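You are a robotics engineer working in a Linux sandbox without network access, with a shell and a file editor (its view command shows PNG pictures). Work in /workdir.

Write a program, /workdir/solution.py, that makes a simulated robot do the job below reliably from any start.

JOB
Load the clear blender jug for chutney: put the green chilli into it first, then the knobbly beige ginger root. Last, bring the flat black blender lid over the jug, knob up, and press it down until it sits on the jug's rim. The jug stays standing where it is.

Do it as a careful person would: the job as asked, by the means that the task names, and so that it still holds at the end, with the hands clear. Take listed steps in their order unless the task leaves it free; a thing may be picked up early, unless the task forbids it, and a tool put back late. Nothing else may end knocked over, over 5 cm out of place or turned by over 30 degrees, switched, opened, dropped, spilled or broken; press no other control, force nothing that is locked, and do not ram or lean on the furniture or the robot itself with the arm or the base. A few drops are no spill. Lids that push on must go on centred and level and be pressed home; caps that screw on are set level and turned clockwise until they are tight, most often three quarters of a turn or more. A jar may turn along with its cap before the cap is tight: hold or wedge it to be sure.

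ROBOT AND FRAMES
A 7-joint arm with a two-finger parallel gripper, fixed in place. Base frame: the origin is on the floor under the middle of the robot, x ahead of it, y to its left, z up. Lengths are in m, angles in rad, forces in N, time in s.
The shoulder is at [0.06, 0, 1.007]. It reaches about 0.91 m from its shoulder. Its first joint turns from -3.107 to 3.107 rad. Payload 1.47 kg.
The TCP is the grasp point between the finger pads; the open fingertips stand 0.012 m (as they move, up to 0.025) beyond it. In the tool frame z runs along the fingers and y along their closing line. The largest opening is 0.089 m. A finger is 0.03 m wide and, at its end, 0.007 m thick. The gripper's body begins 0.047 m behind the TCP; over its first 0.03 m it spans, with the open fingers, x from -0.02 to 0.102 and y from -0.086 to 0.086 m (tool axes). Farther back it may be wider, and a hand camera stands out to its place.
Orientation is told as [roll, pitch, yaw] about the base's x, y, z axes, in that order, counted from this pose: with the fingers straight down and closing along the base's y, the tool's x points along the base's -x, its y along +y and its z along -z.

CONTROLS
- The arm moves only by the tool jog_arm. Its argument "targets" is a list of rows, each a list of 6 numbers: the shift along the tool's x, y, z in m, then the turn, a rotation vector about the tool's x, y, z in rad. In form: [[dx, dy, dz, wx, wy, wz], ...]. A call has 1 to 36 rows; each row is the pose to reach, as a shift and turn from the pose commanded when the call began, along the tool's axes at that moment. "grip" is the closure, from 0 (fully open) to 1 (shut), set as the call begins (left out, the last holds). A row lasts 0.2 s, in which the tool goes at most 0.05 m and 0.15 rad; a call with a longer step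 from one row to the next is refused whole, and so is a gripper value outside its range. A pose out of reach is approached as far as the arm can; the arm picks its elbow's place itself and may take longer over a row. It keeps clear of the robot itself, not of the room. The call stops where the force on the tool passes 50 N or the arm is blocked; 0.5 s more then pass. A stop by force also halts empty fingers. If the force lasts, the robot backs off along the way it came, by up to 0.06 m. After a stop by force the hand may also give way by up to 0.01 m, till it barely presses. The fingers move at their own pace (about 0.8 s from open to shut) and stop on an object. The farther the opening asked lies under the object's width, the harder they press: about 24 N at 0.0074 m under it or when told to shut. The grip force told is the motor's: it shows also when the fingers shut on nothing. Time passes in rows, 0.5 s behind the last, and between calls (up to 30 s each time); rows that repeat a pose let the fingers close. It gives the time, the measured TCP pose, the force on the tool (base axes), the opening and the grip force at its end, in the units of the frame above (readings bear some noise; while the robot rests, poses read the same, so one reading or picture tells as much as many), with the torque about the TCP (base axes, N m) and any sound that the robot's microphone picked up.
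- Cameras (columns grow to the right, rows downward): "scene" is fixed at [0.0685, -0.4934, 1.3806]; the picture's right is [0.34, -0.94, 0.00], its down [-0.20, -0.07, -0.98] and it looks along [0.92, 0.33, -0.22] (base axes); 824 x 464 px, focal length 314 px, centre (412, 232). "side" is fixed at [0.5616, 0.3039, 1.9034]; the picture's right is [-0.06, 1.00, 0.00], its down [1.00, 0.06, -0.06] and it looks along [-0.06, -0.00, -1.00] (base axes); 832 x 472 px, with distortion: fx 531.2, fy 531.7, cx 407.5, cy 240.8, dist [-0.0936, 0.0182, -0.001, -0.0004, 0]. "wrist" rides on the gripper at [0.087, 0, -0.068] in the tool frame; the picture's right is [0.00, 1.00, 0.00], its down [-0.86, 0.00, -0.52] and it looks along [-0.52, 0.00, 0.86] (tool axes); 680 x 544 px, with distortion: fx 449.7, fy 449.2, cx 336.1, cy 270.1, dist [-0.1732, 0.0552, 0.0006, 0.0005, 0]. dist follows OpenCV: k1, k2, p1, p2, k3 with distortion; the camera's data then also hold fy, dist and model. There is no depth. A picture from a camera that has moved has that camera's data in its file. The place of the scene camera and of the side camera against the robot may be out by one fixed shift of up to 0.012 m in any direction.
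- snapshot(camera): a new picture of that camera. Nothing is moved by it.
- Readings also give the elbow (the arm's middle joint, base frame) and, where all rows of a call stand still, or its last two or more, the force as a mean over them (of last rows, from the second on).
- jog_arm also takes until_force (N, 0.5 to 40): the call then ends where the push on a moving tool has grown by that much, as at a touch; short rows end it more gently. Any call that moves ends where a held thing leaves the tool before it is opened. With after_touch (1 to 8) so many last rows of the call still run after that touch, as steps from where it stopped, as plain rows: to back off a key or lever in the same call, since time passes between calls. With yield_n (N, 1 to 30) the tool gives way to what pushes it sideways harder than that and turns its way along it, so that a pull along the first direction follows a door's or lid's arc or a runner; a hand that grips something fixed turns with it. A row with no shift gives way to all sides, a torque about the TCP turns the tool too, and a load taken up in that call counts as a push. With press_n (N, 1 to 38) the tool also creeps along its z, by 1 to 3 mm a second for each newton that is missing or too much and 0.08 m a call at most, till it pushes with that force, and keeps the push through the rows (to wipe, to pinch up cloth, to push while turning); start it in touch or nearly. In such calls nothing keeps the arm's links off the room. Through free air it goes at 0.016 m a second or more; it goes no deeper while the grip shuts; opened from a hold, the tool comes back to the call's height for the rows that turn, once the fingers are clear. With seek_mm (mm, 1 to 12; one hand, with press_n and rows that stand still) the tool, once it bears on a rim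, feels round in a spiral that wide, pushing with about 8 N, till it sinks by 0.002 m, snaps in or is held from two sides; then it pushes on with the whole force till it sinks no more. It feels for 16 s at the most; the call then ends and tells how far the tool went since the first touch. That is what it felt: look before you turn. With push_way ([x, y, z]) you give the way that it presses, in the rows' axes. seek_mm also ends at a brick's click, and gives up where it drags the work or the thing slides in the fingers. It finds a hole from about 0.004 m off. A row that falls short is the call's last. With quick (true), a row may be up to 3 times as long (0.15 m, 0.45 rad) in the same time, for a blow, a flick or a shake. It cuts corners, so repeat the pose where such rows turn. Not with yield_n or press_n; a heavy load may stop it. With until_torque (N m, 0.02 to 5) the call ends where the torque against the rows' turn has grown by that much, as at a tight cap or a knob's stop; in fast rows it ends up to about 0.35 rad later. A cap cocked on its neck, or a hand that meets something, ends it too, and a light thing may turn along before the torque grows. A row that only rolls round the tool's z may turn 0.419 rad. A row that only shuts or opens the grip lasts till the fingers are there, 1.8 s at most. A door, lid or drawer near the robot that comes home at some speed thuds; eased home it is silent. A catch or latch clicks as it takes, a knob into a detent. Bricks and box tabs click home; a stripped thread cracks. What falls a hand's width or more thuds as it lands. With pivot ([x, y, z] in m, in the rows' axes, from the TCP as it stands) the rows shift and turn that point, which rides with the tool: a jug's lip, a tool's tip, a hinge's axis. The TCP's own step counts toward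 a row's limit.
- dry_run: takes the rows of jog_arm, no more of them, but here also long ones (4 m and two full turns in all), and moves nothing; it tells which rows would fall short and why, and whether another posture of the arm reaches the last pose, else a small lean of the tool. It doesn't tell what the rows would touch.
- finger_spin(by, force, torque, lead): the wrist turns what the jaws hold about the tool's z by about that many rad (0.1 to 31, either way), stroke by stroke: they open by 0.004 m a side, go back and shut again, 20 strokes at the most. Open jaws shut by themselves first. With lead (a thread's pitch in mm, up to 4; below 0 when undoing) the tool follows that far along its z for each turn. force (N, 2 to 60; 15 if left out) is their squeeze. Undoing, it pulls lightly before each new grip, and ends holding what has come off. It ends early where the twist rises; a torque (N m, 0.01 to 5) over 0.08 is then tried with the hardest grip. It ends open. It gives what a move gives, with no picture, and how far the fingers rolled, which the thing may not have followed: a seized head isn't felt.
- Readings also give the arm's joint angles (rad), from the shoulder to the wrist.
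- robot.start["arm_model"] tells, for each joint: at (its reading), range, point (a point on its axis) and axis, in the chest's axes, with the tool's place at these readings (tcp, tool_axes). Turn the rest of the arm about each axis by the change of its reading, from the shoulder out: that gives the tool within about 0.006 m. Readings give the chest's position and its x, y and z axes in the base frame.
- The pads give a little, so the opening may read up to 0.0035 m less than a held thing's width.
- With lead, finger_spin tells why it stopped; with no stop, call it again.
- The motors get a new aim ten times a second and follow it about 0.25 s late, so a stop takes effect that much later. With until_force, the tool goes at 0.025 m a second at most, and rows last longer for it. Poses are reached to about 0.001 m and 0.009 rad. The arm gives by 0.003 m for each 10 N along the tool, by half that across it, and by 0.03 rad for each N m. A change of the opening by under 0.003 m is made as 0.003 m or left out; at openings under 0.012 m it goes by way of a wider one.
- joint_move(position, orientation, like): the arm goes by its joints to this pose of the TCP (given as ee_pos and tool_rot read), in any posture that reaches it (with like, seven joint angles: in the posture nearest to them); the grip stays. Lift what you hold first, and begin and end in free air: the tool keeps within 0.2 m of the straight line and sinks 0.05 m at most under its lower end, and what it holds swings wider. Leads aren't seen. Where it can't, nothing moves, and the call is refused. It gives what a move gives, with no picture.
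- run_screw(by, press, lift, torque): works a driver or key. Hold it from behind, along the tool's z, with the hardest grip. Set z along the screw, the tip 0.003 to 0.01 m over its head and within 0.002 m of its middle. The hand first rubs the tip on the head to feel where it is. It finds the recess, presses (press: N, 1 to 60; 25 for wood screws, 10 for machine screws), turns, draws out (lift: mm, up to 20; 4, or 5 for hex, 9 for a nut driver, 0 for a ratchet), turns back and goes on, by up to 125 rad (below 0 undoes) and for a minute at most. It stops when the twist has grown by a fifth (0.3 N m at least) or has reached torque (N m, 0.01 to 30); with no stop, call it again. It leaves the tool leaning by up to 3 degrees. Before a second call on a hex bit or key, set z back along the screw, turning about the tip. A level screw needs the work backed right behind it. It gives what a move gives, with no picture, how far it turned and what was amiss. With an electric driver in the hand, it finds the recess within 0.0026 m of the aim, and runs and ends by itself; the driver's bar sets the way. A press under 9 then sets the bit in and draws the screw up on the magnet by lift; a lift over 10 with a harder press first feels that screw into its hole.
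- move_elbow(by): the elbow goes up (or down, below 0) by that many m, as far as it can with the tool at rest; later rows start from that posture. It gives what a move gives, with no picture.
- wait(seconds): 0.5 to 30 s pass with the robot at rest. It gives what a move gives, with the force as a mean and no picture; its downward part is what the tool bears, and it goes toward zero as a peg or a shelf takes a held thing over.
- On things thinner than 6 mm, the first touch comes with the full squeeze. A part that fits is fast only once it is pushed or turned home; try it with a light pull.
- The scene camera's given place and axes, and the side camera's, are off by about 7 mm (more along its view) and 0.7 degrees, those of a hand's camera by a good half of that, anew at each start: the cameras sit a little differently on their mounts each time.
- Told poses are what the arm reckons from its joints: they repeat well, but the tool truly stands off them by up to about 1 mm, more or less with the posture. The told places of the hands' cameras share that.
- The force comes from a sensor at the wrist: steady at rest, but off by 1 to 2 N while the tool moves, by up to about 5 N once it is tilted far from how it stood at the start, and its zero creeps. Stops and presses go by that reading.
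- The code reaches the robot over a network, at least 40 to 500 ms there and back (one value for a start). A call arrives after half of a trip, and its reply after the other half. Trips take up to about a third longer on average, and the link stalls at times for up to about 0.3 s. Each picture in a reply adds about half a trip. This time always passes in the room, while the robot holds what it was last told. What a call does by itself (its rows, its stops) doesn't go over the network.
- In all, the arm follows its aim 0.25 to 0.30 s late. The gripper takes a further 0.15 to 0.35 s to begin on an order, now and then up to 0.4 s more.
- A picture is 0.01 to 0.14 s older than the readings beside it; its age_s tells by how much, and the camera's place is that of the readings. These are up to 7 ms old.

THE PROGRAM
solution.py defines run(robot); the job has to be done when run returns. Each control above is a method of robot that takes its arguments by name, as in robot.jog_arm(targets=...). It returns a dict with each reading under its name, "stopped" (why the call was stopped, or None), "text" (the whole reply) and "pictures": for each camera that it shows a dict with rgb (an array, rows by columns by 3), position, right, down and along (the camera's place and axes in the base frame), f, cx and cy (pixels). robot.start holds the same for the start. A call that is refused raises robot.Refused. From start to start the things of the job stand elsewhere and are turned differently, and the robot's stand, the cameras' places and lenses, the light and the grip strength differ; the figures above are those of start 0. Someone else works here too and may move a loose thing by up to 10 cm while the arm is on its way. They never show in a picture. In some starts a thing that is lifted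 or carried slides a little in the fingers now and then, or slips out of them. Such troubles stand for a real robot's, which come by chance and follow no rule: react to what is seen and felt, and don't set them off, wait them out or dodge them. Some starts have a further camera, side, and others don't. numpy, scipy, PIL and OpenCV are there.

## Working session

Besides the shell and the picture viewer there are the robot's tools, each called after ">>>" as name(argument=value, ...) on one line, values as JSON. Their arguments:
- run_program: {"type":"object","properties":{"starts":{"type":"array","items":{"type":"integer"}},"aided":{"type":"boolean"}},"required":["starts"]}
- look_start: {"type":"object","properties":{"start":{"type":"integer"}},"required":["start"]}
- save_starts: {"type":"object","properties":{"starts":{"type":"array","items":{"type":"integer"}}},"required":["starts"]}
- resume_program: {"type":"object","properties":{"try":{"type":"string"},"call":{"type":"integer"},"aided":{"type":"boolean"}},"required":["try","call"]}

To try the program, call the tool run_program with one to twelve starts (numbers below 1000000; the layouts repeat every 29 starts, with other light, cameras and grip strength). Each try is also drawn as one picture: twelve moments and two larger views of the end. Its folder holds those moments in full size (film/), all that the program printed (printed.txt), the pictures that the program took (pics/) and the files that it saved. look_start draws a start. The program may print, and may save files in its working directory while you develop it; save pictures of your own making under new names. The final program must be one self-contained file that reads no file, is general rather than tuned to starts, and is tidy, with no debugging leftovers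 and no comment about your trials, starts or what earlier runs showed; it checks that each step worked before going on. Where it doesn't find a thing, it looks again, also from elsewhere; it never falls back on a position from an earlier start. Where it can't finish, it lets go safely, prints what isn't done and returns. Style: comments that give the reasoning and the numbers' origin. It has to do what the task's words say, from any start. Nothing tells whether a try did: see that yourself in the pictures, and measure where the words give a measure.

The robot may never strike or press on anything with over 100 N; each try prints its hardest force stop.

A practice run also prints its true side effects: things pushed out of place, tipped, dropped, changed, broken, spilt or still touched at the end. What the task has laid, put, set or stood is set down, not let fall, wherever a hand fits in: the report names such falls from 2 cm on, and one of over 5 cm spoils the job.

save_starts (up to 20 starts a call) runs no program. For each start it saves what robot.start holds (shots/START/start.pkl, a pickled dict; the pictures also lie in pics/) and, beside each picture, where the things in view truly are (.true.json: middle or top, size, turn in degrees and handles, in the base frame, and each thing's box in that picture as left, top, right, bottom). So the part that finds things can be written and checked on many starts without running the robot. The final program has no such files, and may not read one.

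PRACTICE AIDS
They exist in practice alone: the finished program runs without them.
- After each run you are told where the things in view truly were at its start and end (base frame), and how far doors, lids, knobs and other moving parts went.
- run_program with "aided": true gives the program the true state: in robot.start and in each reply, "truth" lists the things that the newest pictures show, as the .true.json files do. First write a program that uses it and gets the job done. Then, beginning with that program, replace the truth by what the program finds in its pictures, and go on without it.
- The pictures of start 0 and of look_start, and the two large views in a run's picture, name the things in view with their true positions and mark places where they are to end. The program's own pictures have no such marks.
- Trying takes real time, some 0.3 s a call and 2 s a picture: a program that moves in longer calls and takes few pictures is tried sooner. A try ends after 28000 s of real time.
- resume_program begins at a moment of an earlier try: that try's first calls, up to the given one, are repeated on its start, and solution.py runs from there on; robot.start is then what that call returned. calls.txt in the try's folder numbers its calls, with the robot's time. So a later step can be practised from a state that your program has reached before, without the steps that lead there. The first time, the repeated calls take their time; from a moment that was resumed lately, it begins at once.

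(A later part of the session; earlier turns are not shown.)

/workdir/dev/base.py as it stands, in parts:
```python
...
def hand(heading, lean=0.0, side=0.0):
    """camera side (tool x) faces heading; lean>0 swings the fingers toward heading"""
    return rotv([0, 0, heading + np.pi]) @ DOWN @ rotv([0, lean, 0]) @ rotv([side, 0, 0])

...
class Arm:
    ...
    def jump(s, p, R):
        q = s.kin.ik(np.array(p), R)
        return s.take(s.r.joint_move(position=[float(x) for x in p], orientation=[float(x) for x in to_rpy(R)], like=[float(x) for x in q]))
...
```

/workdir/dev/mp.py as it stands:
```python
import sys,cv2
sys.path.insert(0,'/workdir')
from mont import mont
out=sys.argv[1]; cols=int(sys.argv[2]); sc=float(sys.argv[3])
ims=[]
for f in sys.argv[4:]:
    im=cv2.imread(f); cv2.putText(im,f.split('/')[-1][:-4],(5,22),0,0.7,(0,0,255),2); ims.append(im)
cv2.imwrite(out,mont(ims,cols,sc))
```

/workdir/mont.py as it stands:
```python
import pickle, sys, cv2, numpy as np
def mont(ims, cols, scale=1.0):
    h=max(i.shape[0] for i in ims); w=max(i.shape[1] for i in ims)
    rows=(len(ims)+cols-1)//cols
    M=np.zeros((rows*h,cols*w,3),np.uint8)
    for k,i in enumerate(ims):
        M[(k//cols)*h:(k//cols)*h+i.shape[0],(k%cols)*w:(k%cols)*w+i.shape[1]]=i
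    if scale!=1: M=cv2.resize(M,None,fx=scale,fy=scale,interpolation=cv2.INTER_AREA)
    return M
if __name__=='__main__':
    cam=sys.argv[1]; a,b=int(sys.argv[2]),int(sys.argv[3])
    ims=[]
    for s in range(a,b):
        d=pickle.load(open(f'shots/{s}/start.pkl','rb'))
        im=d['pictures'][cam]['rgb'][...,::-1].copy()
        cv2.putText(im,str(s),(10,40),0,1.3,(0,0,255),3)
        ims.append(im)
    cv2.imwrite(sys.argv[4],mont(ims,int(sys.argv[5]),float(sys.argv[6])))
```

>>> resume_program(try="004_start5", call=43, aided=true)

```text
start 5: the program ran to its end; ended at 135 s after 75 calls; force stops 0; side effects: mixer lid is still touched; picture: runs/005_start5/film.png
truly, at the start (base frame, m): chilli middle [0.409, 0.226, 0.81], turned -8.0 degrees; blender jug middle [0.403, 0.462, 0.903], turned 134.0 degrees; ginger root middle [0.271, 0.354, 0.814], turned -85.0 degrees; blender lid middle [0.648, 0.023, 0.819], turned 92.0 degrees
truly, at the end (base frame, m): chilli middle [0.436, 0.461, 0.855], turned 115.0 degrees; blender jug middle [0.403, 0.462, 0.903], turned 135.0 degrees; ginger root middle [0.419, 0.438, 0.857], turned -146.0 degrees; blender lid middle [0.421, 0.445, 1.031], turned 141.0 degrees; right burner knob middle [0.539, 0.575, 0.881], turned to 0.0 degrees (shut 0.0, open 170.0); middle burner knob middle [0.375, 0.739, 0.881], turned to 0.0 degrees (shut 0.0, open 170.0); dinner plate middle [0.439, 0.762, 0.922], turned -45.0 degrees; oil spoon middle [0.682, 0.4, 0.807], turned 127.0 degrees; iron turner middle [0.719, 0.635, 0.968], turned -100.0 degrees; iron dosa pan middle [0.678, 0.707, 0.954], turned -56.0 degrees; ragi dosa middle [0.677, 0.712, 0.946], its own corners [[0.59, 0.755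, 0.946], [0.617, 0.636, 0.946], [0.752, 0.653, 0.946], [0.743, 0.781, 0.946]], 100% lying open; tongs middle [0.7, 0.311, 0.815], turned -42.0 degrees; low pan support middle [0.673, 0.711, 0.925], turned 0.0 degrees; wooden spatula middle [0.764, 0.49, 0.869], turned -133.0 degrees; drip tray middle [0.673, 0.711, 0.905], turned -25.0 degrees; steel oil bowl middle [0.745, 0.511, 0.831], turned -45.0 degrees
truly, parts that move: right burner knob turns from 0 (shut) to 170 (open) degrees: 0 at the start, 0 to 0 on the way, 0 at the end; right pot cupboard door turns from 0 (shut) to 108 (open) degrees: 0 at the start, 0 to 0 on the way, 0 at the end; left pot cupboard door turns from 0 (shut) to 108 (open) degrees: 0 at the start, 0 to 0 on the way, 0 at the end; middle burner knob turns from 0 (shut) to 170 (open) degrees: 0 at the start, 0 to 0 on the way, 0 at the end; top right drawers drawer slides from 0 (shut) to 475 (open) mm: 0 at the start, 0 to 0 on the way, 0 at the end; second right drawers drawer slides from 0 (shut) to 475 (open) mm: 0 at the start, 0 to 0 on the way, 0 at the end
[0, 0] [ 0.0001  0.0004 -0.0323] [0.0, 0.1, 0.7] [-0.01, 0.01, 0.01] [('blender jug', [0.403, 0.462, 0.903], 0), ('blender lid', [0.421, 0.445, 1.012], 0)]
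[0.003, 0] [ 0.0023  0.0003 -0.0322] [-0.3, -0.7, 0.6] [0.09, 0.02, 0.02] [('blender jug', [0.403, 0.462, 0.903], 0), ('blender lid', [0.423, 0.444, 1.012], 0)]
[0.005, 0] [ 0.0055 -0.0005 -0.0197] [0.2, -0.5, 0.4] [0.0, -0.01, 0.01] [('blender jug', [0.403, 0.462, 0.903], 0), ('blender lid', [0.426, 0.444, 1.024], 0)]
[0.007, 0] [ 0.0071  0.0001 -0.0199] [-0.3, -0.3, 0.4] [0.01, -0.02, 0.01] [('blender jug', [0.403, 0.462, 0.903], 0), ('blender lid', [0.428, 0.444, 1.024], 0)]
[0.01, 0] [ 0.01    0.     -0.0199] [-0.5, -0.3, 0.2] [0.04, -0.04, 0.02] [('blender jug', [0.403, 0.462, 0.903], 0), ('blender lid', [0.431, 0.444, 1.024], 0)]
[-0.003, 0] [-0.003   0.     -0.0322] [0.1, -0.2, 0.4] [-0.02, -0.05, 0.01] [('blender jug', [0.403, 0.462, 0.903], 0), ('blender lid', [0.417, 0.444, 1.012], 0)]
[-0.005, 0] [-0.0042  0.0004 -0.0319] [1.5, -0.7, -0.5] [0.04, -0.09, -0.01] [('blender jug', [0.402, 0.462, 0.903], 0), ('blender lid', [0.416, 0.445, 1.013], 0)]
[-0.007, 0] [-0.0072  0.     -0.0201] [-0.1, -0.8, 0.8] [0.05, 0.03, 0.03] [('blender jug', [0.403, 0.462, 0.903], 0), ('blender lid', [0.413, 0.444, 1.025], 0)]
[0, 0.003] [-0.0001  0.0024 -0.0325] [-0.3, -0.3, 0.4] [0.04, -0.02, 0.02] [('blender jug', [0.403, 0.462, 0.903], 0), ('blender lid', [0.421, 0.447, 1.012], 0)]
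[0, 0.005] [ 0.0004  0.0032 -0.0322] [-0.6, -1.4, 0.5] [0.03, 0.01, 0.02] [('blender jug', [0.403, 0.462, 0.903], 0), ('blender lid', [0.421, 0.447, 1.012], 0)]
[0, 0.007] [ 0.0003  0.007  -0.0202] [0.1, -0.4, -0.8] [-0.02, 0.0, 0.01] [('blender jug', [0.403, 0.462, 0.903], 0), ('blender lid', [0.421, 0.451, 1.024], 1)]
[0, -0.003] [ 0.0002 -0.0028 -0.0323] [-0.4, -0.3, 0.4] [0.05, -0.01, 0.03] [('blender jug', [0.403, 0.462, 0.903], 0), ('blender lid', [0.421, 0.441, 1.012], 0)]
[0, -0.005] [-0.0004 -0.0041 -0.0321] [0.1, 1.9, 0.4] [0.11, 0.07, 0.0] [('blender jug', [0.403, 0.461, 0.903], 0), ('blender lid', [0.42, 0.441, 1.012], 0)]
[0, -0.007] [-0.0003 -0.0069 -0.0203] [-0.4, -0.4, 0.6] [-0.01, -0.04, 0.01] [('blender jug', [0.403, 0.462, 0.903], 0), ('blender lid', [0.42, 0.437, 1.024], 1)]
[0, 0] [ 0.0004  0.0003 -0.0323] [0.1, -0.8, 0.6] [0.09, -0.07, 0.01] [('blender jug', [0.403, 0.462, 0.903], 0), ('blender lid', [0.421, 0.445, 1.012], 0)]
```

```bash
cd /workdir; cat > dev/ex4.py <<'E'
def run(robot):
    a = Arm(robot)
    az = lambda p: np.arctan2(p[1], p[0] - 0.06)
    pol = lambda t, r, z: np.array([0.06 + r * np.cos(t), r * np.sin(t), z])
    T = {}; shots = []
    def snap(tag):
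        rep = robot.snapshot(camera='wrist')
        for t in rep.get('truth', []): T[t['name']] = t
        pic = dict(rep['pictures']['wrist'])
        shots.append(dict(tag=tag, pic=pic, p=a.p, R=a.R, q=a.q, truth=rep.get('truth'), gap=a.last['finger_gap']))
    def go(p, R, tag):
        rep = a.go(p, R)
        if rep['stopped'] or np.linalg.norm(a.p - p) > 0.004: print(tag, rep['text'])
        snap(tag)
    for t in robot.start['truth']: T[t['name']] = t
    for k, t in enumerate((-0.05, 0.4, 0.85, 1.3)):
        if k == 0: a.jump(pol(t, 0.48, 1.23), hand(t, 0.52)); snap('s0')
        else: go(pol(t, 0.48, 1.23), hand(t, 0.52), 's%d' % k)
    go(pol(0.95, 0.5, 1.14), hand(0.95 + 1.5, 0.1), 's4')
    go(pol(0.6, 0.38, 1.14), hand(0.6, 0.9), 's5')
    go(pol(0.3, 0.52, 1.14), hand(0.3 - 1.5, 0.1), 's6')
    j = T['blender jug']; y = np.radians(j['yaw'])
    jug = np.array(j['centre'][:2]) - 0.025 * np.array([np.cos(y), np.sin(y)])
    def look(c, zc, lean, back, tag):
        h = az(c); R = hand(h, lean)
        cam = np.array([c[0] - back * np.cos(h), c[1] - back * np.sin(h), zc])
        go(cam - R @ [0.087, 0, -0.068], R, tag)
    look(jug, 1.22, 0.6, 0.0, 'jug0')
    look(jug, 1.19, 0.75, 0.1, 'jug1')
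    look(T['chilli']['centre'], 1.17, 0.6, 0.03, 'chilli')
    look(T['ginger root']['centre'], 1.17, 0.6, 0.03, 'ginger')
    look(T['blender lid']['centre'], 1.17, 0.6, 0.03, 'lid0')
    look(T['blender lid']['centre'], 1.04, 0.5, 0.02, 'lid1')
    pickle.dump(dict(shots=shots, T=T), open('data.pkl', 'wb'))
E
cat dev/base.py dev/ex4.py > solution.py
```

```text
(no output)
```

>>> run_program(starts=[1,3,13,15], aided=true)

```text
start 1: the program ran to its end; ended at 42 s after 26 calls; force stops 0; side effects: none; picture: runs/006_start1/film.png
truly, at the start (base frame, m): chilli middle [0.471, 0.412, 0.81], turned 110.0 degrees; blender jug middle [0.626, 0.308, 0.903], turned -45.0 degrees; ginger root middle [0.209, 0.479, 0.814], turned -54.0 degrees; blender lid middle [0.74, 0.07, 0.819], turned 136.0 degrees
truly, at the end (base frame, m): chilli middle [0.471, 0.412, 0.81], turned 110.0 degrees; blender jug middle [0.626, 0.308, 0.903], turned -45.0 degrees; ginger root middle [0.209, 0.479, 0.814], turned -54.0 degrees; blender lid middle [0.74, 0.07, 0.819], turned 136.0 degrees; tongs middle [0.806, 0.276, 0.815], turned -42.0 degrees; oil spoon middle [0.788, 0.364, 0.807], turned 127.0 degrees; steel pan lid middle [1.046, 0.057, 0.832], turned -45.0 degrees; dish cloth middle [0.959, -0.176, 0.801], its own corners [[0.843, -0.172, 0.801], [0.952, -0.288, 0.801], [1.069, -0.181, 0.801], [0.96, -0.065, 0.801]], 100% lying open; paprika jar middle [1.015, 0.315, 1.045], turned -135.0 degrees; top right drawers drawer middle [1.019, -0.042, 0.688], slid to 0.0 (shut 0.0, open 0.475); wooden spatula middle [0.87, 0.455, 0.869], turned -133.0 degrees
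truly, parts that move: right burner knob turns from 0 (shut) to 170 (open) degrees: 0 at the start, 0 to 0 on the way, 0 at the end; middle burner knob turns from 0 (shut) to 170 (open) degrees: 0 at the start, 0 to 0 on the way, 0 at the end; top right drawers drawer slides from 0 (shut) to 475 (open) mm: 0 at the start, 0 to 0 on the way, 0 at the end

start 3: the program ran to its end; ended at 39 s after 26 calls; force stops 0; side effects: none; picture: runs/006_start3/film.png
truly, at the start (base frame, m): chilli middle [0.619, 0.282, 0.81], turned 143.0 degrees; blender jug middle [0.447, 0.398, 0.903], turned 133.0 degrees; ginger root middle [0.314, 0.58, 0.814], turned 141.0 degrees; blender lid middle [0.633, 0.117, 0.819], turned -48.0 degrees
truly, at the end (base frame, m): chilli middle [0.619, 0.282, 0.81], turned 143.0 degrees; blender jug middle [0.447, 0.398, 0.903], turned 133.0 degrees; ginger root middle [0.314, 0.58, 0.814], turned 141.0 degrees; blender lid middle [0.633, 0.117, 0.819], turned -48.0 degrees; tongs middle [0.735, 0.276, 0.815], turned -42.0 degrees; oil spoon middle [0.718, 0.364, 0.807], turned 127.0 degrees; wooden spatula middle [0.799, 0.454, 0.869], turned -133.0 degrees; steel pan lid middle [0.976, 0.057, 0.832], turned -45.0 degrees; right burner knob middle [0.574, 0.54, 0.881], turned to 0.0 degrees (shut 0.0, open 170.0); steel oil bowl middle [0.78, 0.476, 0.831], turned -45.0 degrees; lid middle [0.873, 0.431, 0.94], turned -27.0 degrees; dish cloth middle [0.888, -0.176, 0.801], its own corners [[0.772, -0.172, 0.801], [0.881, -0.288, 0.801], [0.999, -0.181, 0.801], [0.89, -0.065, 0.801]], 100% lying open
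truly, parts that move: right burner knob turns from 0 (shut) to 170 (open) degrees: 0 at the start, 0 to 0 on the way, 0 at the end; middle burner knob turns from 0 (shut) to 170 (open) degrees: 0 at the start, 0 to 0 on the way, 0 at the end; left burner knob turns from 0 (shut) to 170 (open) degrees: 0 at the start, 0 to 0 on the way, 0 at the end

start 13: the program ran to its end; ended at 40 s after 26 calls; force stops 0; side effects: none; picture: runs/006_start13/film.png
truly, at the start (base frame, m): chilli middle [0.711, 0.275, 0.81], turned -33.0 degrees; blender jug middle [0.555, 0.379, 0.903], turned -45.0 degrees; ginger root middle [0.224, 0.663, 0.814], turned 170.0 degrees; blender lid middle [0.68, 0.089, 0.819], turned 68.0 degrees
truly, at the end (base frame, m): chilli middle [0.711, 0.275, 0.81], turned -33.0 degrees; blender jug middle [0.555, 0.379, 0.903], turned -45.0 degrees; ginger root middle [0.224, 0.663, 0.814], turned 170.0 degrees; blender lid middle [0.68, 0.089, 0.819], turned 68.0 degrees; tongs middle [0.735, 0.347, 0.815], turned -42.0 degrees; dish cloth middle [0.888, -0.105, 0.801], its own corners [[0.772, -0.102, 0.801], [0.881, -0.217, 0.801], [0.999, -0.11, 0.801], [0.89, 0.006, 0.801]], 100% lying open; steel pan lid middle [0.976, 0.128, 0.832], turned -45.0 degrees; oil spoon middle [0.718, 0.435, 0.807], turned 127.0 degrees; top right drawers drawer middle [0.948, 0.029, 0.688], slid to 0.0 (shut 0.0, open 0.475)
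truly, parts that move: right burner knob turns from 0 (shut) to 170 (open) degrees: 0 at the start, 0 to 0 on the way, 0 at the end; middle burner knob turns from 0 (shut) to 170 (open) degrees: 0 at the start, 0 to 0 on the way, 0 at the end; left burner knob turns from 0 (shut) to 170 (open) degrees: 0 at the start, 0 to 0 on the way, 0 at the end; top right drawers drawer slides from 0 (shut) to 475 (open) mm: 0 at the start, 0 to 0 on the way, 0 at the end

start 15: the program ran to its end; ended at 45 s after 26 calls; force stops 0; side effects: none; picture: runs/006_start15/film.png
truly, at the start (base frame, m): chilli middle [0.558, 0.237, 0.81], turned 141.0 degrees; blender jug middle [0.626, 0.308, 0.903], turned -45.0 degrees; ginger root middle [0.377, 0.503, 0.814], turned -86.0 degrees; blender lid middle [0.725, 0.07, 0.819], turned -9.0 degrees
truly, at the end (base frame, m): chilli middle [0.558, 0.237, 0.81], turned 141.0 degrees; blender jug middle [0.626, 0.308, 0.903], turned -45.0 degrees; ginger root middle [0.377, 0.503, 0.814], turned -86.0 degrees; blender lid middle [0.725, 0.07, 0.819], turned -9.0 degrees; tongs middle [0.806, 0.276, 0.815], turned -42.0 degrees; oil spoon middle [0.788, 0.364, 0.807], turned 127.0 degrees; steel pan lid middle [1.046, 0.057, 0.832], turned -45.0 degrees; dish cloth middle [0.959, -0.176, 0.801], its own corners [[0.843, -0.172, 0.801], [0.952, -0.288, 0.801], [1.069, -0.181, 0.801], [0.96, -0.065, 0.801]], 100% lying open; top right drawers drawer middle [1.019, -0.042, 0.688], slid to 0.0 (shut 0.0, open 0.475)
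truly, parts that move: right burner knob turns from 0 (shut) to 170 (open) degrees: 0 at the start, 0 to 0 on the way, 0 at the end; middle burner knob turns from 0 (shut) to 170 (open) degrees: 0 at the start, 0 to 0 on the way, 0 at the end; top right drawers drawer slides from 0 (shut) to 475 (open) mm: 0 at the start, 0 to 0 on the way, 0 at the end
```

```bash
cd /workdir; cat runs/006*/printed.txt | head; python3 dev/mp.py v/a.png 5 0.6 $(ls runs/006_start13/pics/*wrist.png | tail -n +2)  $(ls runs/006_start15/pics/*wrist.png | tail -n 6 | head -3 | sed -n '1p;3p')
```

```text
(no output)
```

View /workdir/v/a.png

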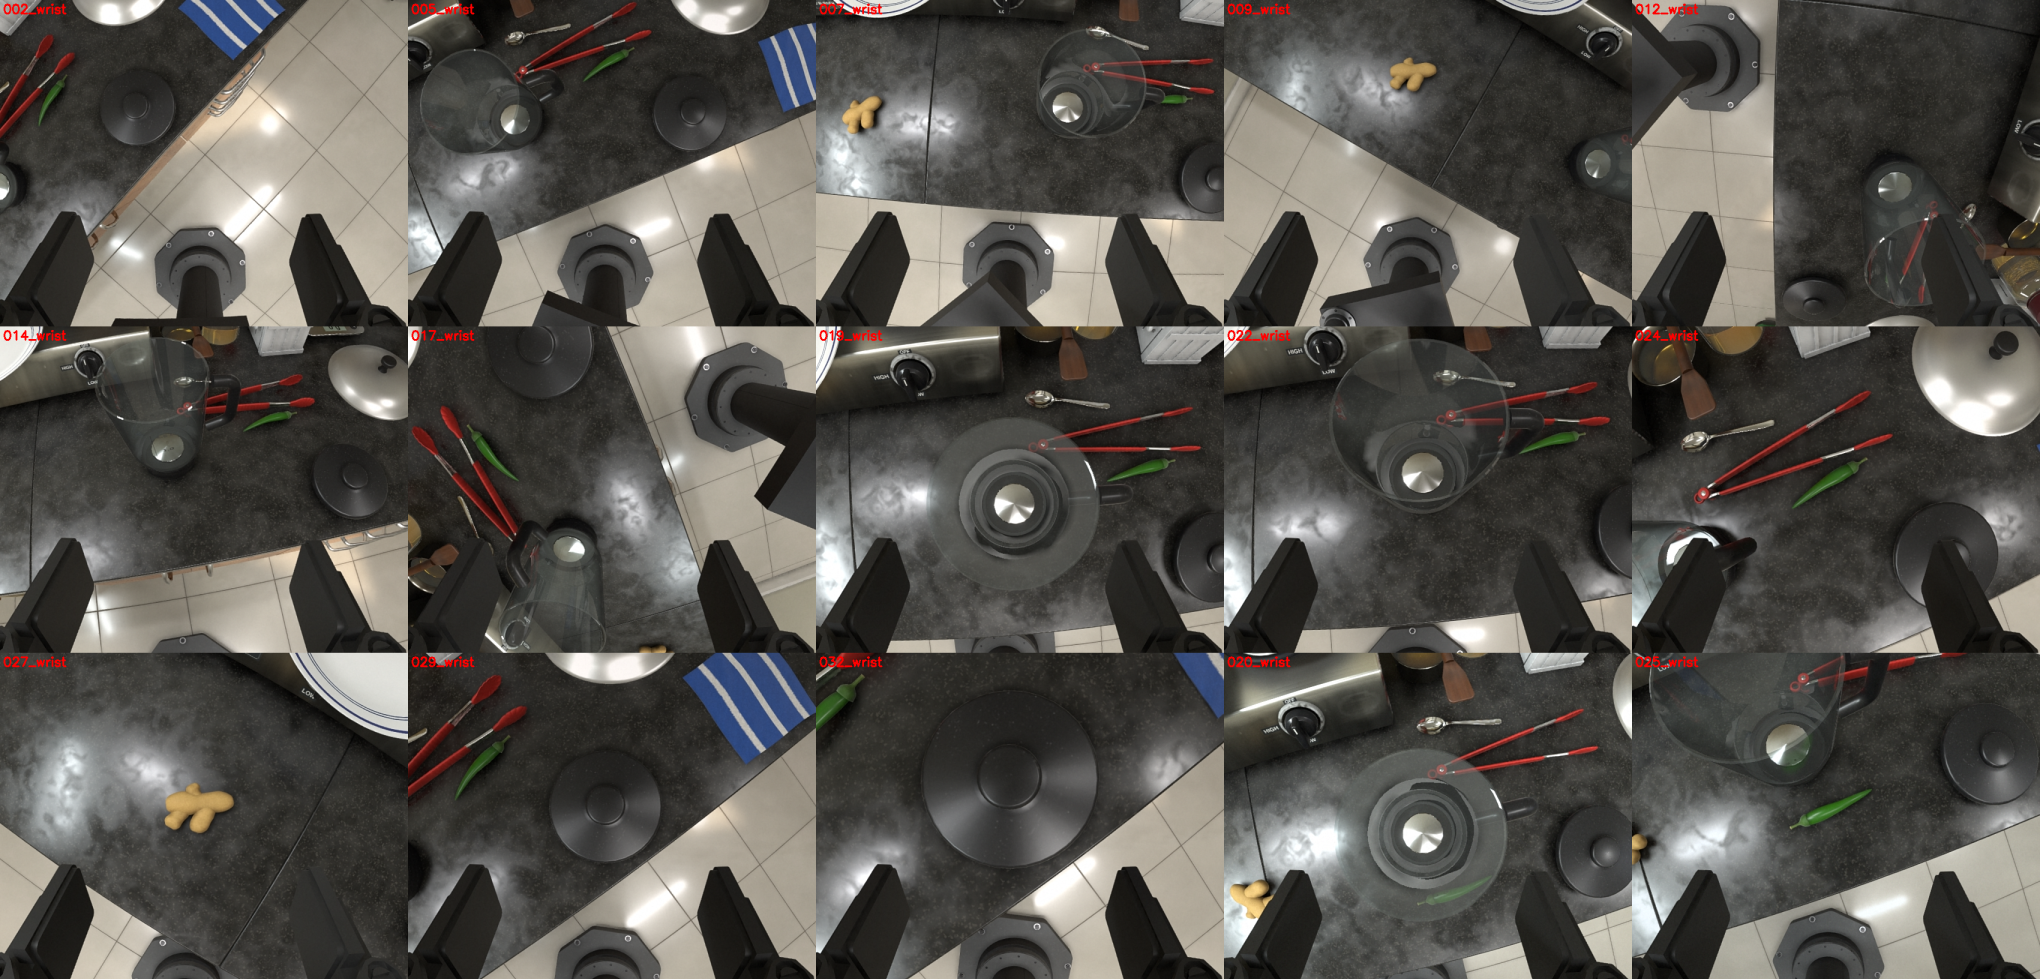

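```bash
cd /workdir; sed -i 's/hand(t, 0.52)/hand(t, 0.62)/g' dev/ex4.py; cat dev/base.py dev/ex4.py > solution.py
```

```text
(no output)
```

>>> run_program(starts=[29,31,33,34,35,36,37,38,39,40,41,43], aided=true)

```text
start 29: the program ran to its end; ended at 37 s after 26 calls; force stops 0; side effects: none; picture: runs/007_start29/film.png
truly, at the start (base frame, m): chilli middle [0.745, 0.221, 0.81], turned -31.0 degrees; blender jug middle [0.626, 0.379, 0.903], turned -45.0 degrees; ginger root middle [0.441, 0.494, 0.814], turned 120.0 degrees; blender lid middle [0.651, 0.137, 0.819], turned 133.0 degrees
truly, at the end (base frame, m): chilli middle [0.745, 0.221, 0.81], turned -31.0 degrees; blender jug middle [0.626, 0.379, 0.903], turned -45.0 degrees; ginger root middle [0.441, 0.494, 0.814], turned 120.0 degrees; blender lid middle [0.651, 0.137, 0.819], turned 133.0 degrees; tongs middle [0.806, 0.347, 0.815], turned -42.0 degrees; oil spoon middle [0.788, 0.435, 0.807], turned 127.0 degrees
truly, parts that move: right burner knob turns from 0 (shut) to 170 (open) degrees: 0 at the start, 0 to 0 on the way, 0 at the end; middle burner knob turns from 0 (shut) to 170 (open) degrees: 0 at the start, 0 to 0 on the way, 0 at the end

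start 31: the program ran to its end; ended at 41 s after 26 calls; force stops 0; side effects: none; picture: runs/007_start31/film.png
truly, at the start (base frame, m): chilli middle [0.565, 0.205, 0.81], turned -151.0 degrees; blender jug middle [0.563, 0.395, 0.903], turned -47.0 degrees; ginger root middle [0.3, 0.508, 0.814], turned -71.0 degrees; blender lid middle [0.713, 0.142, 0.819], turned -160.0 degrees
truly, at the end (base frame, m): chilli middle [0.565, 0.205, 0.81], turned -151.0 degrees; blender jug middle [0.563, 0.395, 0.903], turned -47.0 degrees; ginger root middle [0.3, 0.508, 0.814], turned -71.0 degrees; blender lid middle [0.713, 0.142, 0.819], turned -160.0 degrees; tongs middle [0.806, 0.347, 0.815], turned -42.0 degrees; oil spoon middle [0.788, 0.435, 0.807], turned 127.0 degrees; dish cloth middle [0.959, -0.105, 0.801], its own corners [[0.843, -0.102, 0.801], [0.952, -0.217, 0.801], [1.069, -0.11, 0.801], [0.96, 0.006, 0.801]], 100% lying open; steel pan lid middle [1.046, 0.128, 0.832], turned -45.0 degrees
truly, parts that move: right burner knob turns from 0 (shut) to 170 (open) degrees: 0 at the start, 0 to 0 on the way, 0 at the end; middle burner knob turns from 0 (shut) to 170 (open) degrees: 0 at the start, 0 to 0 on the way, 0 at the end

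start 33: the program ran to its end; ended at 38 s after 26 calls; force stops 0; side effects: none; picture: runs/007_start33/film.png
truly, at the start (base frame, m): chilli middle [0.416, 0.199, 0.81], turned 146.0 degrees; blender jug middle [0.555, 0.308, 0.903], turned -45.0 degrees; ginger root middle [0.291, 0.392, 0.814], turned 119.0 degrees; blender lid middle [0.679, 0.021, 0.819], turned 111.0 degrees
truly, at the end (base frame, m): chilli middle [0.416, 0.199, 0.81], turned 146.0 degrees; blender jug middle [0.555, 0.308, 0.903], turned -45.0 degrees; ginger root middle [0.291, 0.392, 0.814], turned 119.0 degrees; blender lid middle [0.679, 0.021, 0.819], turned 111.0 degrees; tongs middle [0.735, 0.276, 0.815], turned -42.0 degrees; dish cloth middle [0.888, -0.176, 0.801], its own corners [[0.772, -0.173, 0.801], [0.881, -0.289, 0.801], [0.999, -0.181, 0.801], [0.89, -0.065, 0.801]], 100% lying open; steel pan lid middle [0.976, 0.057, 0.832], turned -45.0 degrees; oil spoon middle [0.718, 0.364, 0.807], turned 127.0 degrees; top right drawers drawer middle [0.948, -0.042, 0.688], slid to 0.0 (shut 0.0, open 0.475)
truly, parts that move: right burner knob turns from 0 (shut) to 170 (open) degrees: 0 at the start, 0 to 0 on the way, 0 at the end; middle burner knob turns from 0 (shut) to 170 (open) degrees: 0 at the start, 0 to 0 on the way, 0 at the end; top right drawers drawer slides from 0 (shut) to 475 (open) mm: 0 at the start, 0 to 0 on the way, 0 at the end

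start 34: the program ran to its end; ended at 40 s after 26 calls; force stops 0; side effects: none; picture: runs/007_start34/film.png
truly, at the start (base frame, m): chilli middle [0.409, 0.226, 0.81], turned -8.0 degrees; blender jug middle [0.402, 0.462, 0.903], turned 134.0 degrees; ginger root middle [0.271, 0.354, 0.814], turned -85.0 degrees; blender lid middle [0.648, 0.023, 0.819], turned 92.0 degrees
truly, at the end (base frame, m): chilli middle [0.409, 0.226, 0.81], turned -8.0 degrees; blender jug middle [0.402, 0.462, 0.903], turned 134.0 degrees; ginger root middle [0.271, 0.354, 0.814], turned -85.0 degrees; blender lid middle [0.648, 0.023, 0.819], turned 92.0 degrees; tongs middle [0.7, 0.311, 0.815], turned -42.0 degrees; dish cloth middle [0.853, -0.141, 0.801], its own corners [[0.737, -0.137, 0.801], [0.846, -0.253, 0.801], [0.963, -0.146, 0.801], [0.854, -0.03, 0.801]], 100% lying open; steel pan lid middle [0.94, 0.092, 0.832], turned -45.0 degrees; top right drawers drawer middle [0.913, -0.006, 0.688], slid to 0.0 (shut 0.0, open 0.475); oil spoon middle [0.682, 0.4, 0.807], turned 127.0 degrees
truly, parts that move: right burner knob turns from 0 (shut) to 170 (open) degrees: 0 at the start, 0 to 0 on the way, 0 at the end; middle burner knob turns from 0 (shut) to 170 (open) degrees: 0 at the start, 0 to 0 on the way, 0 at the end; top right drawers drawer slides from 0 (shut) to 475 (open) mm: 0 at the start, 0 to 0 on the way, 0 at the end

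start 35: the program ran to its end; ended at 44 s after 26 calls; force stops 0; side effects: none; picture: runs/007_start35/film.png
truly, at the start (base frame, m): chilli middle [0.423, 0.19, 0.81], turned 143.0 degrees; blender jug middle [0.577, 0.267, 0.903], turned -48.0 degrees; ginger root middle [0.454, 0.424, 0.814], turned -83.0 degrees; blender lid middle [0.652, 0.03, 0.819], turned 158.0 degrees
truly, at the end (base frame, m): chilli middle [0.423, 0.19, 0.81], turned 143.0 degrees; blender jug middle [0.577, 0.267, 0.903], turned -48.0 degrees; ginger root middle [0.454, 0.424, 0.814], turned -83.0 degrees; blender lid middle [0.652, 0.03, 0.819], turned 158.0 degrees; tongs middle [0.735, 0.276, 0.815], turned -42.0 degrees; dish cloth middle [0.888, -0.176, 0.801], its own corners [[0.772, -0.172, 0.801], [0.881, -0.288, 0.801], [0.999, -0.181, 0.801], [0.89, -0.065, 0.801]], 100% lying open; oil spoon middle [0.718, 0.364, 0.807], turned 127.0 degrees; steel pan lid middle [0.976, 0.057, 0.832], turned -45.0 degrees; top right drawers drawer middle [0.948, -0.042, 0.688], slid to 0.0 (shut 0.0, open 0.475)
truly, parts that move: right burner knob turns from 0 (shut) to 170 (open) degrees: 0 at the start, 0 to 0 on the way, 0 at the end; middle burner knob turns from 0 (shut) to 170 (open) degrees: 0 at the start, 0 to 0 on the way, 0 at the end; top right drawers drawer slides from 0 (shut) to 475 (open) mm: 0 at the start, 0 to 0 on the way, 0 at the end

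start 36: the program ran to its end; ended at 39 s after 26 calls; force stops 0; side effects: none; picture: runs/007_start36/film.png
truly, at the start (base frame, m): chilli middle [0.462, 0.26, 0.81], turned 139.0 degrees; blender jug middle [0.59, 0.343, 0.903], turned -45.0 degrees; ginger root middle [0.35, 0.649, 0.814], turned -160.0 degrees; blender lid middle [0.667, 0.083, 0.819], turned 165.0 degrees
truly, at the end (base frame, m): chilli middle [0.462, 0.26, 0.81], turned 139.0 degrees; blender jug middle [0.59, 0.343, 0.903], turned -45.0 degrees; ginger root middle [0.35, 0.649, 0.814], turned -160.0 degrees; blender lid middle [0.667, 0.083, 0.819], turned 165.0 degrees; tongs middle [0.771, 0.311, 0.815], turned -42.0 degrees; oil spoon middle [0.753, 0.4, 0.807], turned 127.0 degrees; dish cloth middle [0.923, -0.141, 0.801], its own corners [[0.807, -0.137, 0.801], [0.917, -0.253, 0.801], [1.034, -0.146, 0.801], [0.925, -0.03, 0.801]], 100% lying open; steel pan lid middle [1.011, 0.092, 0.832], turned -45.0 degrees
truly, parts that move: right burner knob turns from 0 (shut) to 170 (open) degrees: 0 at the start, 0 to 0 on the way, 0 at the end; middle burner knob turns from 0 (shut) to 170 (open) degrees: 0 at the start, 0 to 0 on the way, 0 at the end; left burner knob turns from 0 (shut) to 170 (open) degrees: 0 at the start, 0 to 0 on the way, 0 at the end

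start 37: the program ran to its end; ended at 40 s after 26 calls; force stops 0; side effects: none; picture: runs/007_start37/film.png
truly, at the start (base frame, m): chilli middle [0.395, 0.397, 0.81], turned -61.0 degrees; blender jug middle [0.59, 0.343, 0.903], turned -45.0 degrees; ginger root middle [0.276, 0.489, 0.814], turned -70.0 degrees; blender lid middle [0.718, 0.037, 0.819], turned 124.0 degrees
truly, at the end (base frame, m): chilli middle [0.395, 0.397, 0.81], turned -61.0 degrees; blender jug middle [0.59, 0.343, 0.903], turned -45.0 degrees; ginger root middle [0.276, 0.489, 0.814], turned -70.0 degrees; blender lid middle [0.718, 0.037, 0.819], turned 124.0 degrees; tongs middle [0.771, 0.311, 0.815], turned -42.0 degrees; dish cloth middle [0.923, -0.141, 0.801], its own corners [[0.807, -0.137, 0.801], [0.916, -0.253, 0.801], [1.034, -0.146, 0.801], [0.925, -0.03, 0.801]], 100% lying open; steel pan lid middle [1.011, 0.092, 0.832], turned -45.0 degrees; oil spoon middle [0.753, 0.4, 0.807], turned 127.0 degrees; top right drawers drawer middle [0.983, -0.007, 0.688], slid to 0.0 (shut 0.0, open 0.475)
truly, parts that move: right burner knob turns from 0 (shut) to 170 (open) degrees: 0 at the start, 0 to 0 on the way, 0 at the end; middle burner knob turns from 0 (shut) to 170 (open) degrees: 0 at the start, 0 to 0 on the way, 0 at the end; top right drawers drawer slides from 0 (shut) to 475 (open) mm: 0 at the start, 0 to 0 on the way, 0 at the end

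start 38: the program ran to its end; ended at 42 s after 26 calls; force stops 0; side effects: none; picture: runs/007_start38/film.png
truly, at the start (base frame, m): chilli middle [0.537, 0.166, 0.81], turned 124.0 degrees; blender jug middle [0.59, 0.343, 0.903], turned -45.0 degrees; ginger root middle [0.315, 0.453, 0.814], turned 160.0 degrees; blender lid middle [0.701, 0.051, 0.819], turned -179.0 degrees
truly, at the end (base frame, m): chilli middle [0.537, 0.166, 0.81], turned 124.0 degrees; blender jug middle [0.59, 0.343, 0.903], turned -45.0 degrees; ginger root middle [0.315, 0.453, 0.814], turned 160.0 degrees; blender lid middle [0.701, 0.051, 0.819], turned -179.0 degrees; tongs middle [0.771, 0.311, 0.815], turned -42.0 degrees; dish cloth middle [0.923, -0.141, 0.801], its own corners [[0.807, -0.137, 0.801], [0.916, -0.253, 0.801], [1.034, -0.146, 0.801], [0.925, -0.03, 0.801]], 100% lying open; steel pan lid middle [1.011, 0.092, 0.832], turned -45.0 degrees; oil spoon middle [0.753, 0.4, 0.807], turned 127.0 degrees; top right drawers drawer middle [0.983, -0.007, 0.688], slid to 0.0 (shut 0.0, open 0.475)
truly, parts that move: right burner knob turns from 0 (shut) to 170 (open) degrees: 0 at the start, 0 to 0 on the way, 0 at the end; middle burner knob turns from 0 (shut) to 170 (open) degrees: 0 at the start, 0 to 0 on the way, 0 at the end; top right drawers drawer slides from 0 (shut) to 475 (open) mm: 0 at the start, 0 to 0 on the way, 0 at the end
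lid0 time: 39.1
ee_pos: [0.6405, 0.0475, 1.062]
tool_rot: [0.002, 0.597, -3.052]
force: [0.1, -0.1, -0.1]
torque: [0.0, -0.01, 0.01]
finger_gap: 0.0888
grip_force: 0.0
joint angles: [-0.675, -0.065, 0.745, 2.066, 0.091, 0.527, -0.072]
elbow: [0.098, 0.0158, 1.3019]
joints allow a turn about the tool's z of: [3.665, -2.967]
chest position: [-0.0, -0.0001, 1.0069]
chest axes: [[1.0, 0.0, 0.0], [0.0, 1.0, 0.0], [0.0, 0.0, 1.0]]

start 39: the program ran to its end; ended at 44 s after 26 calls; force stops 0; side effects: none; picture: runs/007_start39/film.png
truly, at the start (base frame, m): chilli middle [0.459, 0.146, 0.809], turned -14.0 degrees; blender jug middle [0.555, 0.308, 0.903], turned -45.0 degrees; ginger root middle [0.344, 0.354, 0.814], turned 2.0 degrees; blender lid middle [0.666, 0.068, 0.819], turned -163.0 degrees
truly, at the end (base frame, m): chilli middle [0.459, 0.146, 0.809], turned -14.0 degrees; blender jug middle [0.555, 0.308, 0.903], turned -45.0 degrees; ginger root middle [0.344, 0.354, 0.814], turned 2.0 degrees; blender lid middle [0.666, 0.068, 0.819], turned -163.0 degrees; tongs middle [0.735, 0.276, 0.815], turned -42.0 degrees; oil spoon middle [0.718, 0.364, 0.807], turned 127.0 degrees; steel pan lid middle [0.976, 0.057, 0.832], turned -45.0 degrees; dish cloth middle [0.888, -0.176, 0.801], its own corners [[0.772, -0.172, 0.801], [0.881, -0.288, 0.801], [0.999, -0.181, 0.801], [0.89, -0.065, 0.801]], 100% lying open; top right drawers drawer middle [0.948, -0.042, 0.688], slid to 0.0 (shut 0.0, open 0.475); wooden spatula middle [0.799, 0.454, 0.869], turned -133.0 degrees
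truly, parts that move: right burner knob turns from 0 (shut) to 170 (open) degrees: 0 at the start, 0 to 0 on the way, 0 at the end; middle burner knob turns from 0 (shut) to 170 (open) degrees: 0 at the start, 0 to 0 on the way, 0 at the end; top right drawers drawer slides from 0 (shut) to 475 (open) mm: 0 at the start, 0 to 0 on the way, 0 at the end

start 40: the program ran to its end; ended at 38 s after 26 calls; force stops 0; side effects: none; picture: runs/007_start40/film.png
truly, at the start (base frame, m): chilli middle [0.484, 0.185, 0.81], turned 113.0 degrees; blender jug middle [0.509, 0.33, 0.903], turned 134.0 degrees; ginger root middle [0.279, 0.477, 0.814], turned 143.0 degrees; blender lid middle [0.672, 0.156, 0.819], turned 51.0 degrees
truly, at the end (base frame, m): chilli middle [0.484, 0.185, 0.81], turned 113.0 degrees; blender jug middle [0.509, 0.33, 0.903], turned 134.0 degrees; ginger root middle [0.279, 0.477, 0.814], turned 143.0 degrees; blender lid middle [0.672, 0.156, 0.819], turned 51.0 degrees; tongs middle [0.771, 0.311, 0.815], turned -42.0 degrees; oil spoon middle [0.753, 0.4, 0.807], turned 127.0 degrees; steel pan lid middle [1.011, 0.092, 0.832], turned -45.0 degrees; cinnamon jar middle [0.976, 0.346, 0.923], turned -135.0 degrees; wooden spatula middle [0.835, 0.49, 0.869], turned -133.0 degrees; paprika jar middle [0.979, 0.35, 1.045], turned -135.0 degrees; steel oil bowl middle [0.816, 0.511, 0.831], turned -45.0 degrees; right burner knob middle [0.61, 0.575, 0.881], turned to 0.0 degrees (shut 0.0, open 170.0); lid middle [0.908, 0.466, 0.94], turned -27.0 degrees; dish cloth middle [0.923, -0.141, 0.801], its own corners [[0.807, -0.137, 0.801], [0.916, -0.253, 0.801], [1.034, -0.146, 0.801], [0.925, -0.03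, 0.801]], 100% lying open; oil jar middle [0.908, 0.466, 0.874], turned -27.0 degrees
truly, parts that move: right burner knob turns from 0 (shut) to 170 (open) degrees: 0 at the start, 0 to 0 on the way, 0 at the end; middle burner knob turns from 0 (shut) to 170 (open) degrees: 0 at the start, 0 to 0 on the way, 0 at the end

start 41: the program ran to its end; ended at 40 s after 26 calls; force stops 0; side effects: none; picture: runs/007_start41/film.png
truly, at the start (base frame, m): chilli middle [0.32, 0.393, 0.81], turned 127.0 degrees; blender jug middle [0.555, 0.378, 0.903], turned -45.0 degrees; ginger root middle [0.26, 0.675, 0.814], turned -93.0 degrees; blender lid middle [0.644, 0.105, 0.819], turned 170.0 degrees
truly, at the end (base frame, m): chilli middle [0.32, 0.393, 0.81], turned 127.0 degrees; blender jug middle [0.555, 0.378, 0.903], turned -45.0 degrees; ginger root middle [0.26, 0.675, 0.814], turned -93.0 degrees; blender lid middle [0.644, 0.105, 0.819], turned 170.0 degrees; tongs middle [0.735, 0.346, 0.815], turned -42.0 degrees; dish cloth middle [0.888, -0.106, 0.801], its own corners [[0.772, -0.102, 0.801], [0.881, -0.218, 0.801], [0.999, -0.111, 0.801], [0.89, 0.005, 0.801]], 100% lying open; oil spoon middle [0.718, 0.435, 0.807], turned 127.0 degrees; steel pan lid middle [0.976, 0.127, 0.832], turned -45.0 degrees; top right drawers drawer middle [0.948, 0.029, 0.688], slid to 0.0 (shut 0.0, open 0.475)
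truly, parts that move: right burner knob turns from 0 (shut) to 170 (open) degrees: 0 at the start, 0 to 0 on the way, 0 at the end; middle burner knob turns from 0 (shut) to 170 (open) degrees: 0 at the start, 0 to 0 on the way, 0 at the end; left burner knob turns from 0 (shut) to 170 (open) degrees: 0 at the start, 0 to 0 on the way, 0 at the end; top right drawers drawer slides from 0 (shut) to 475 (open) mm: 0 at the start, 0 to 0 on the way, 0 at the end

start 43: the program ran to its end; ended at 45 s after 26 calls; force stops 0; side effects: none; picture: runs/007_start43/film.png
truly, at the start (base frame, m): chilli middle [0.544, 0.245, 0.81], turned -13.0 degrees; blender jug middle [0.467, 0.476, 0.903], turned 144.0 degrees; ginger root middle [0.169, 0.521, 0.814], turned -45.0 degrees; blender lid middle [0.67, 0.074, 0.819], turned 41.0 degrees
truly, at the end (base frame, m): chilli middle [0.544, 0.245, 0.81], turned -13.0 degrees; blender jug middle [0.467, 0.476, 0.903], turned 144.0 degrees; ginger root middle [0.169, 0.521, 0.814], turned -45.0 degrees; blender lid middle [0.67, 0.074, 0.819], turned 41.0 degrees; tongs middle [0.735, 0.347, 0.815], turned -42.0 degrees; dish cloth middle [0.888, -0.105, 0.801], its own corners [[0.772, -0.102, 0.801], [0.881, -0.217, 0.801], [0.999, -0.11, 0.801], [0.89, 0.006, 0.801]], 100% lying open; steel pan lid middle [0.976, 0.128, 0.832], turned -45.0 degrees; oil spoon middle [0.718, 0.435, 0.807], turned 127.0 degrees; top right drawers drawer middle [0.948, 0.029, 0.688], slid to 0.0 (shut 0.0, open 0.475)
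truly, parts that move: right burner knob turns from 0 (shut) to 170 (open) degrees: 0 at the start, 0 to 0 on the way, 0 at the end; middle burner knob turns from 0 (shut) to 170 (open) degrees: 0 at the start, 0 to 0 on the way, 0 at the end; top right drawers drawer slides from 0 (shut) to 475 (open) mm: 0 at the start, 0 to 0 on the way, 0 at the end
```

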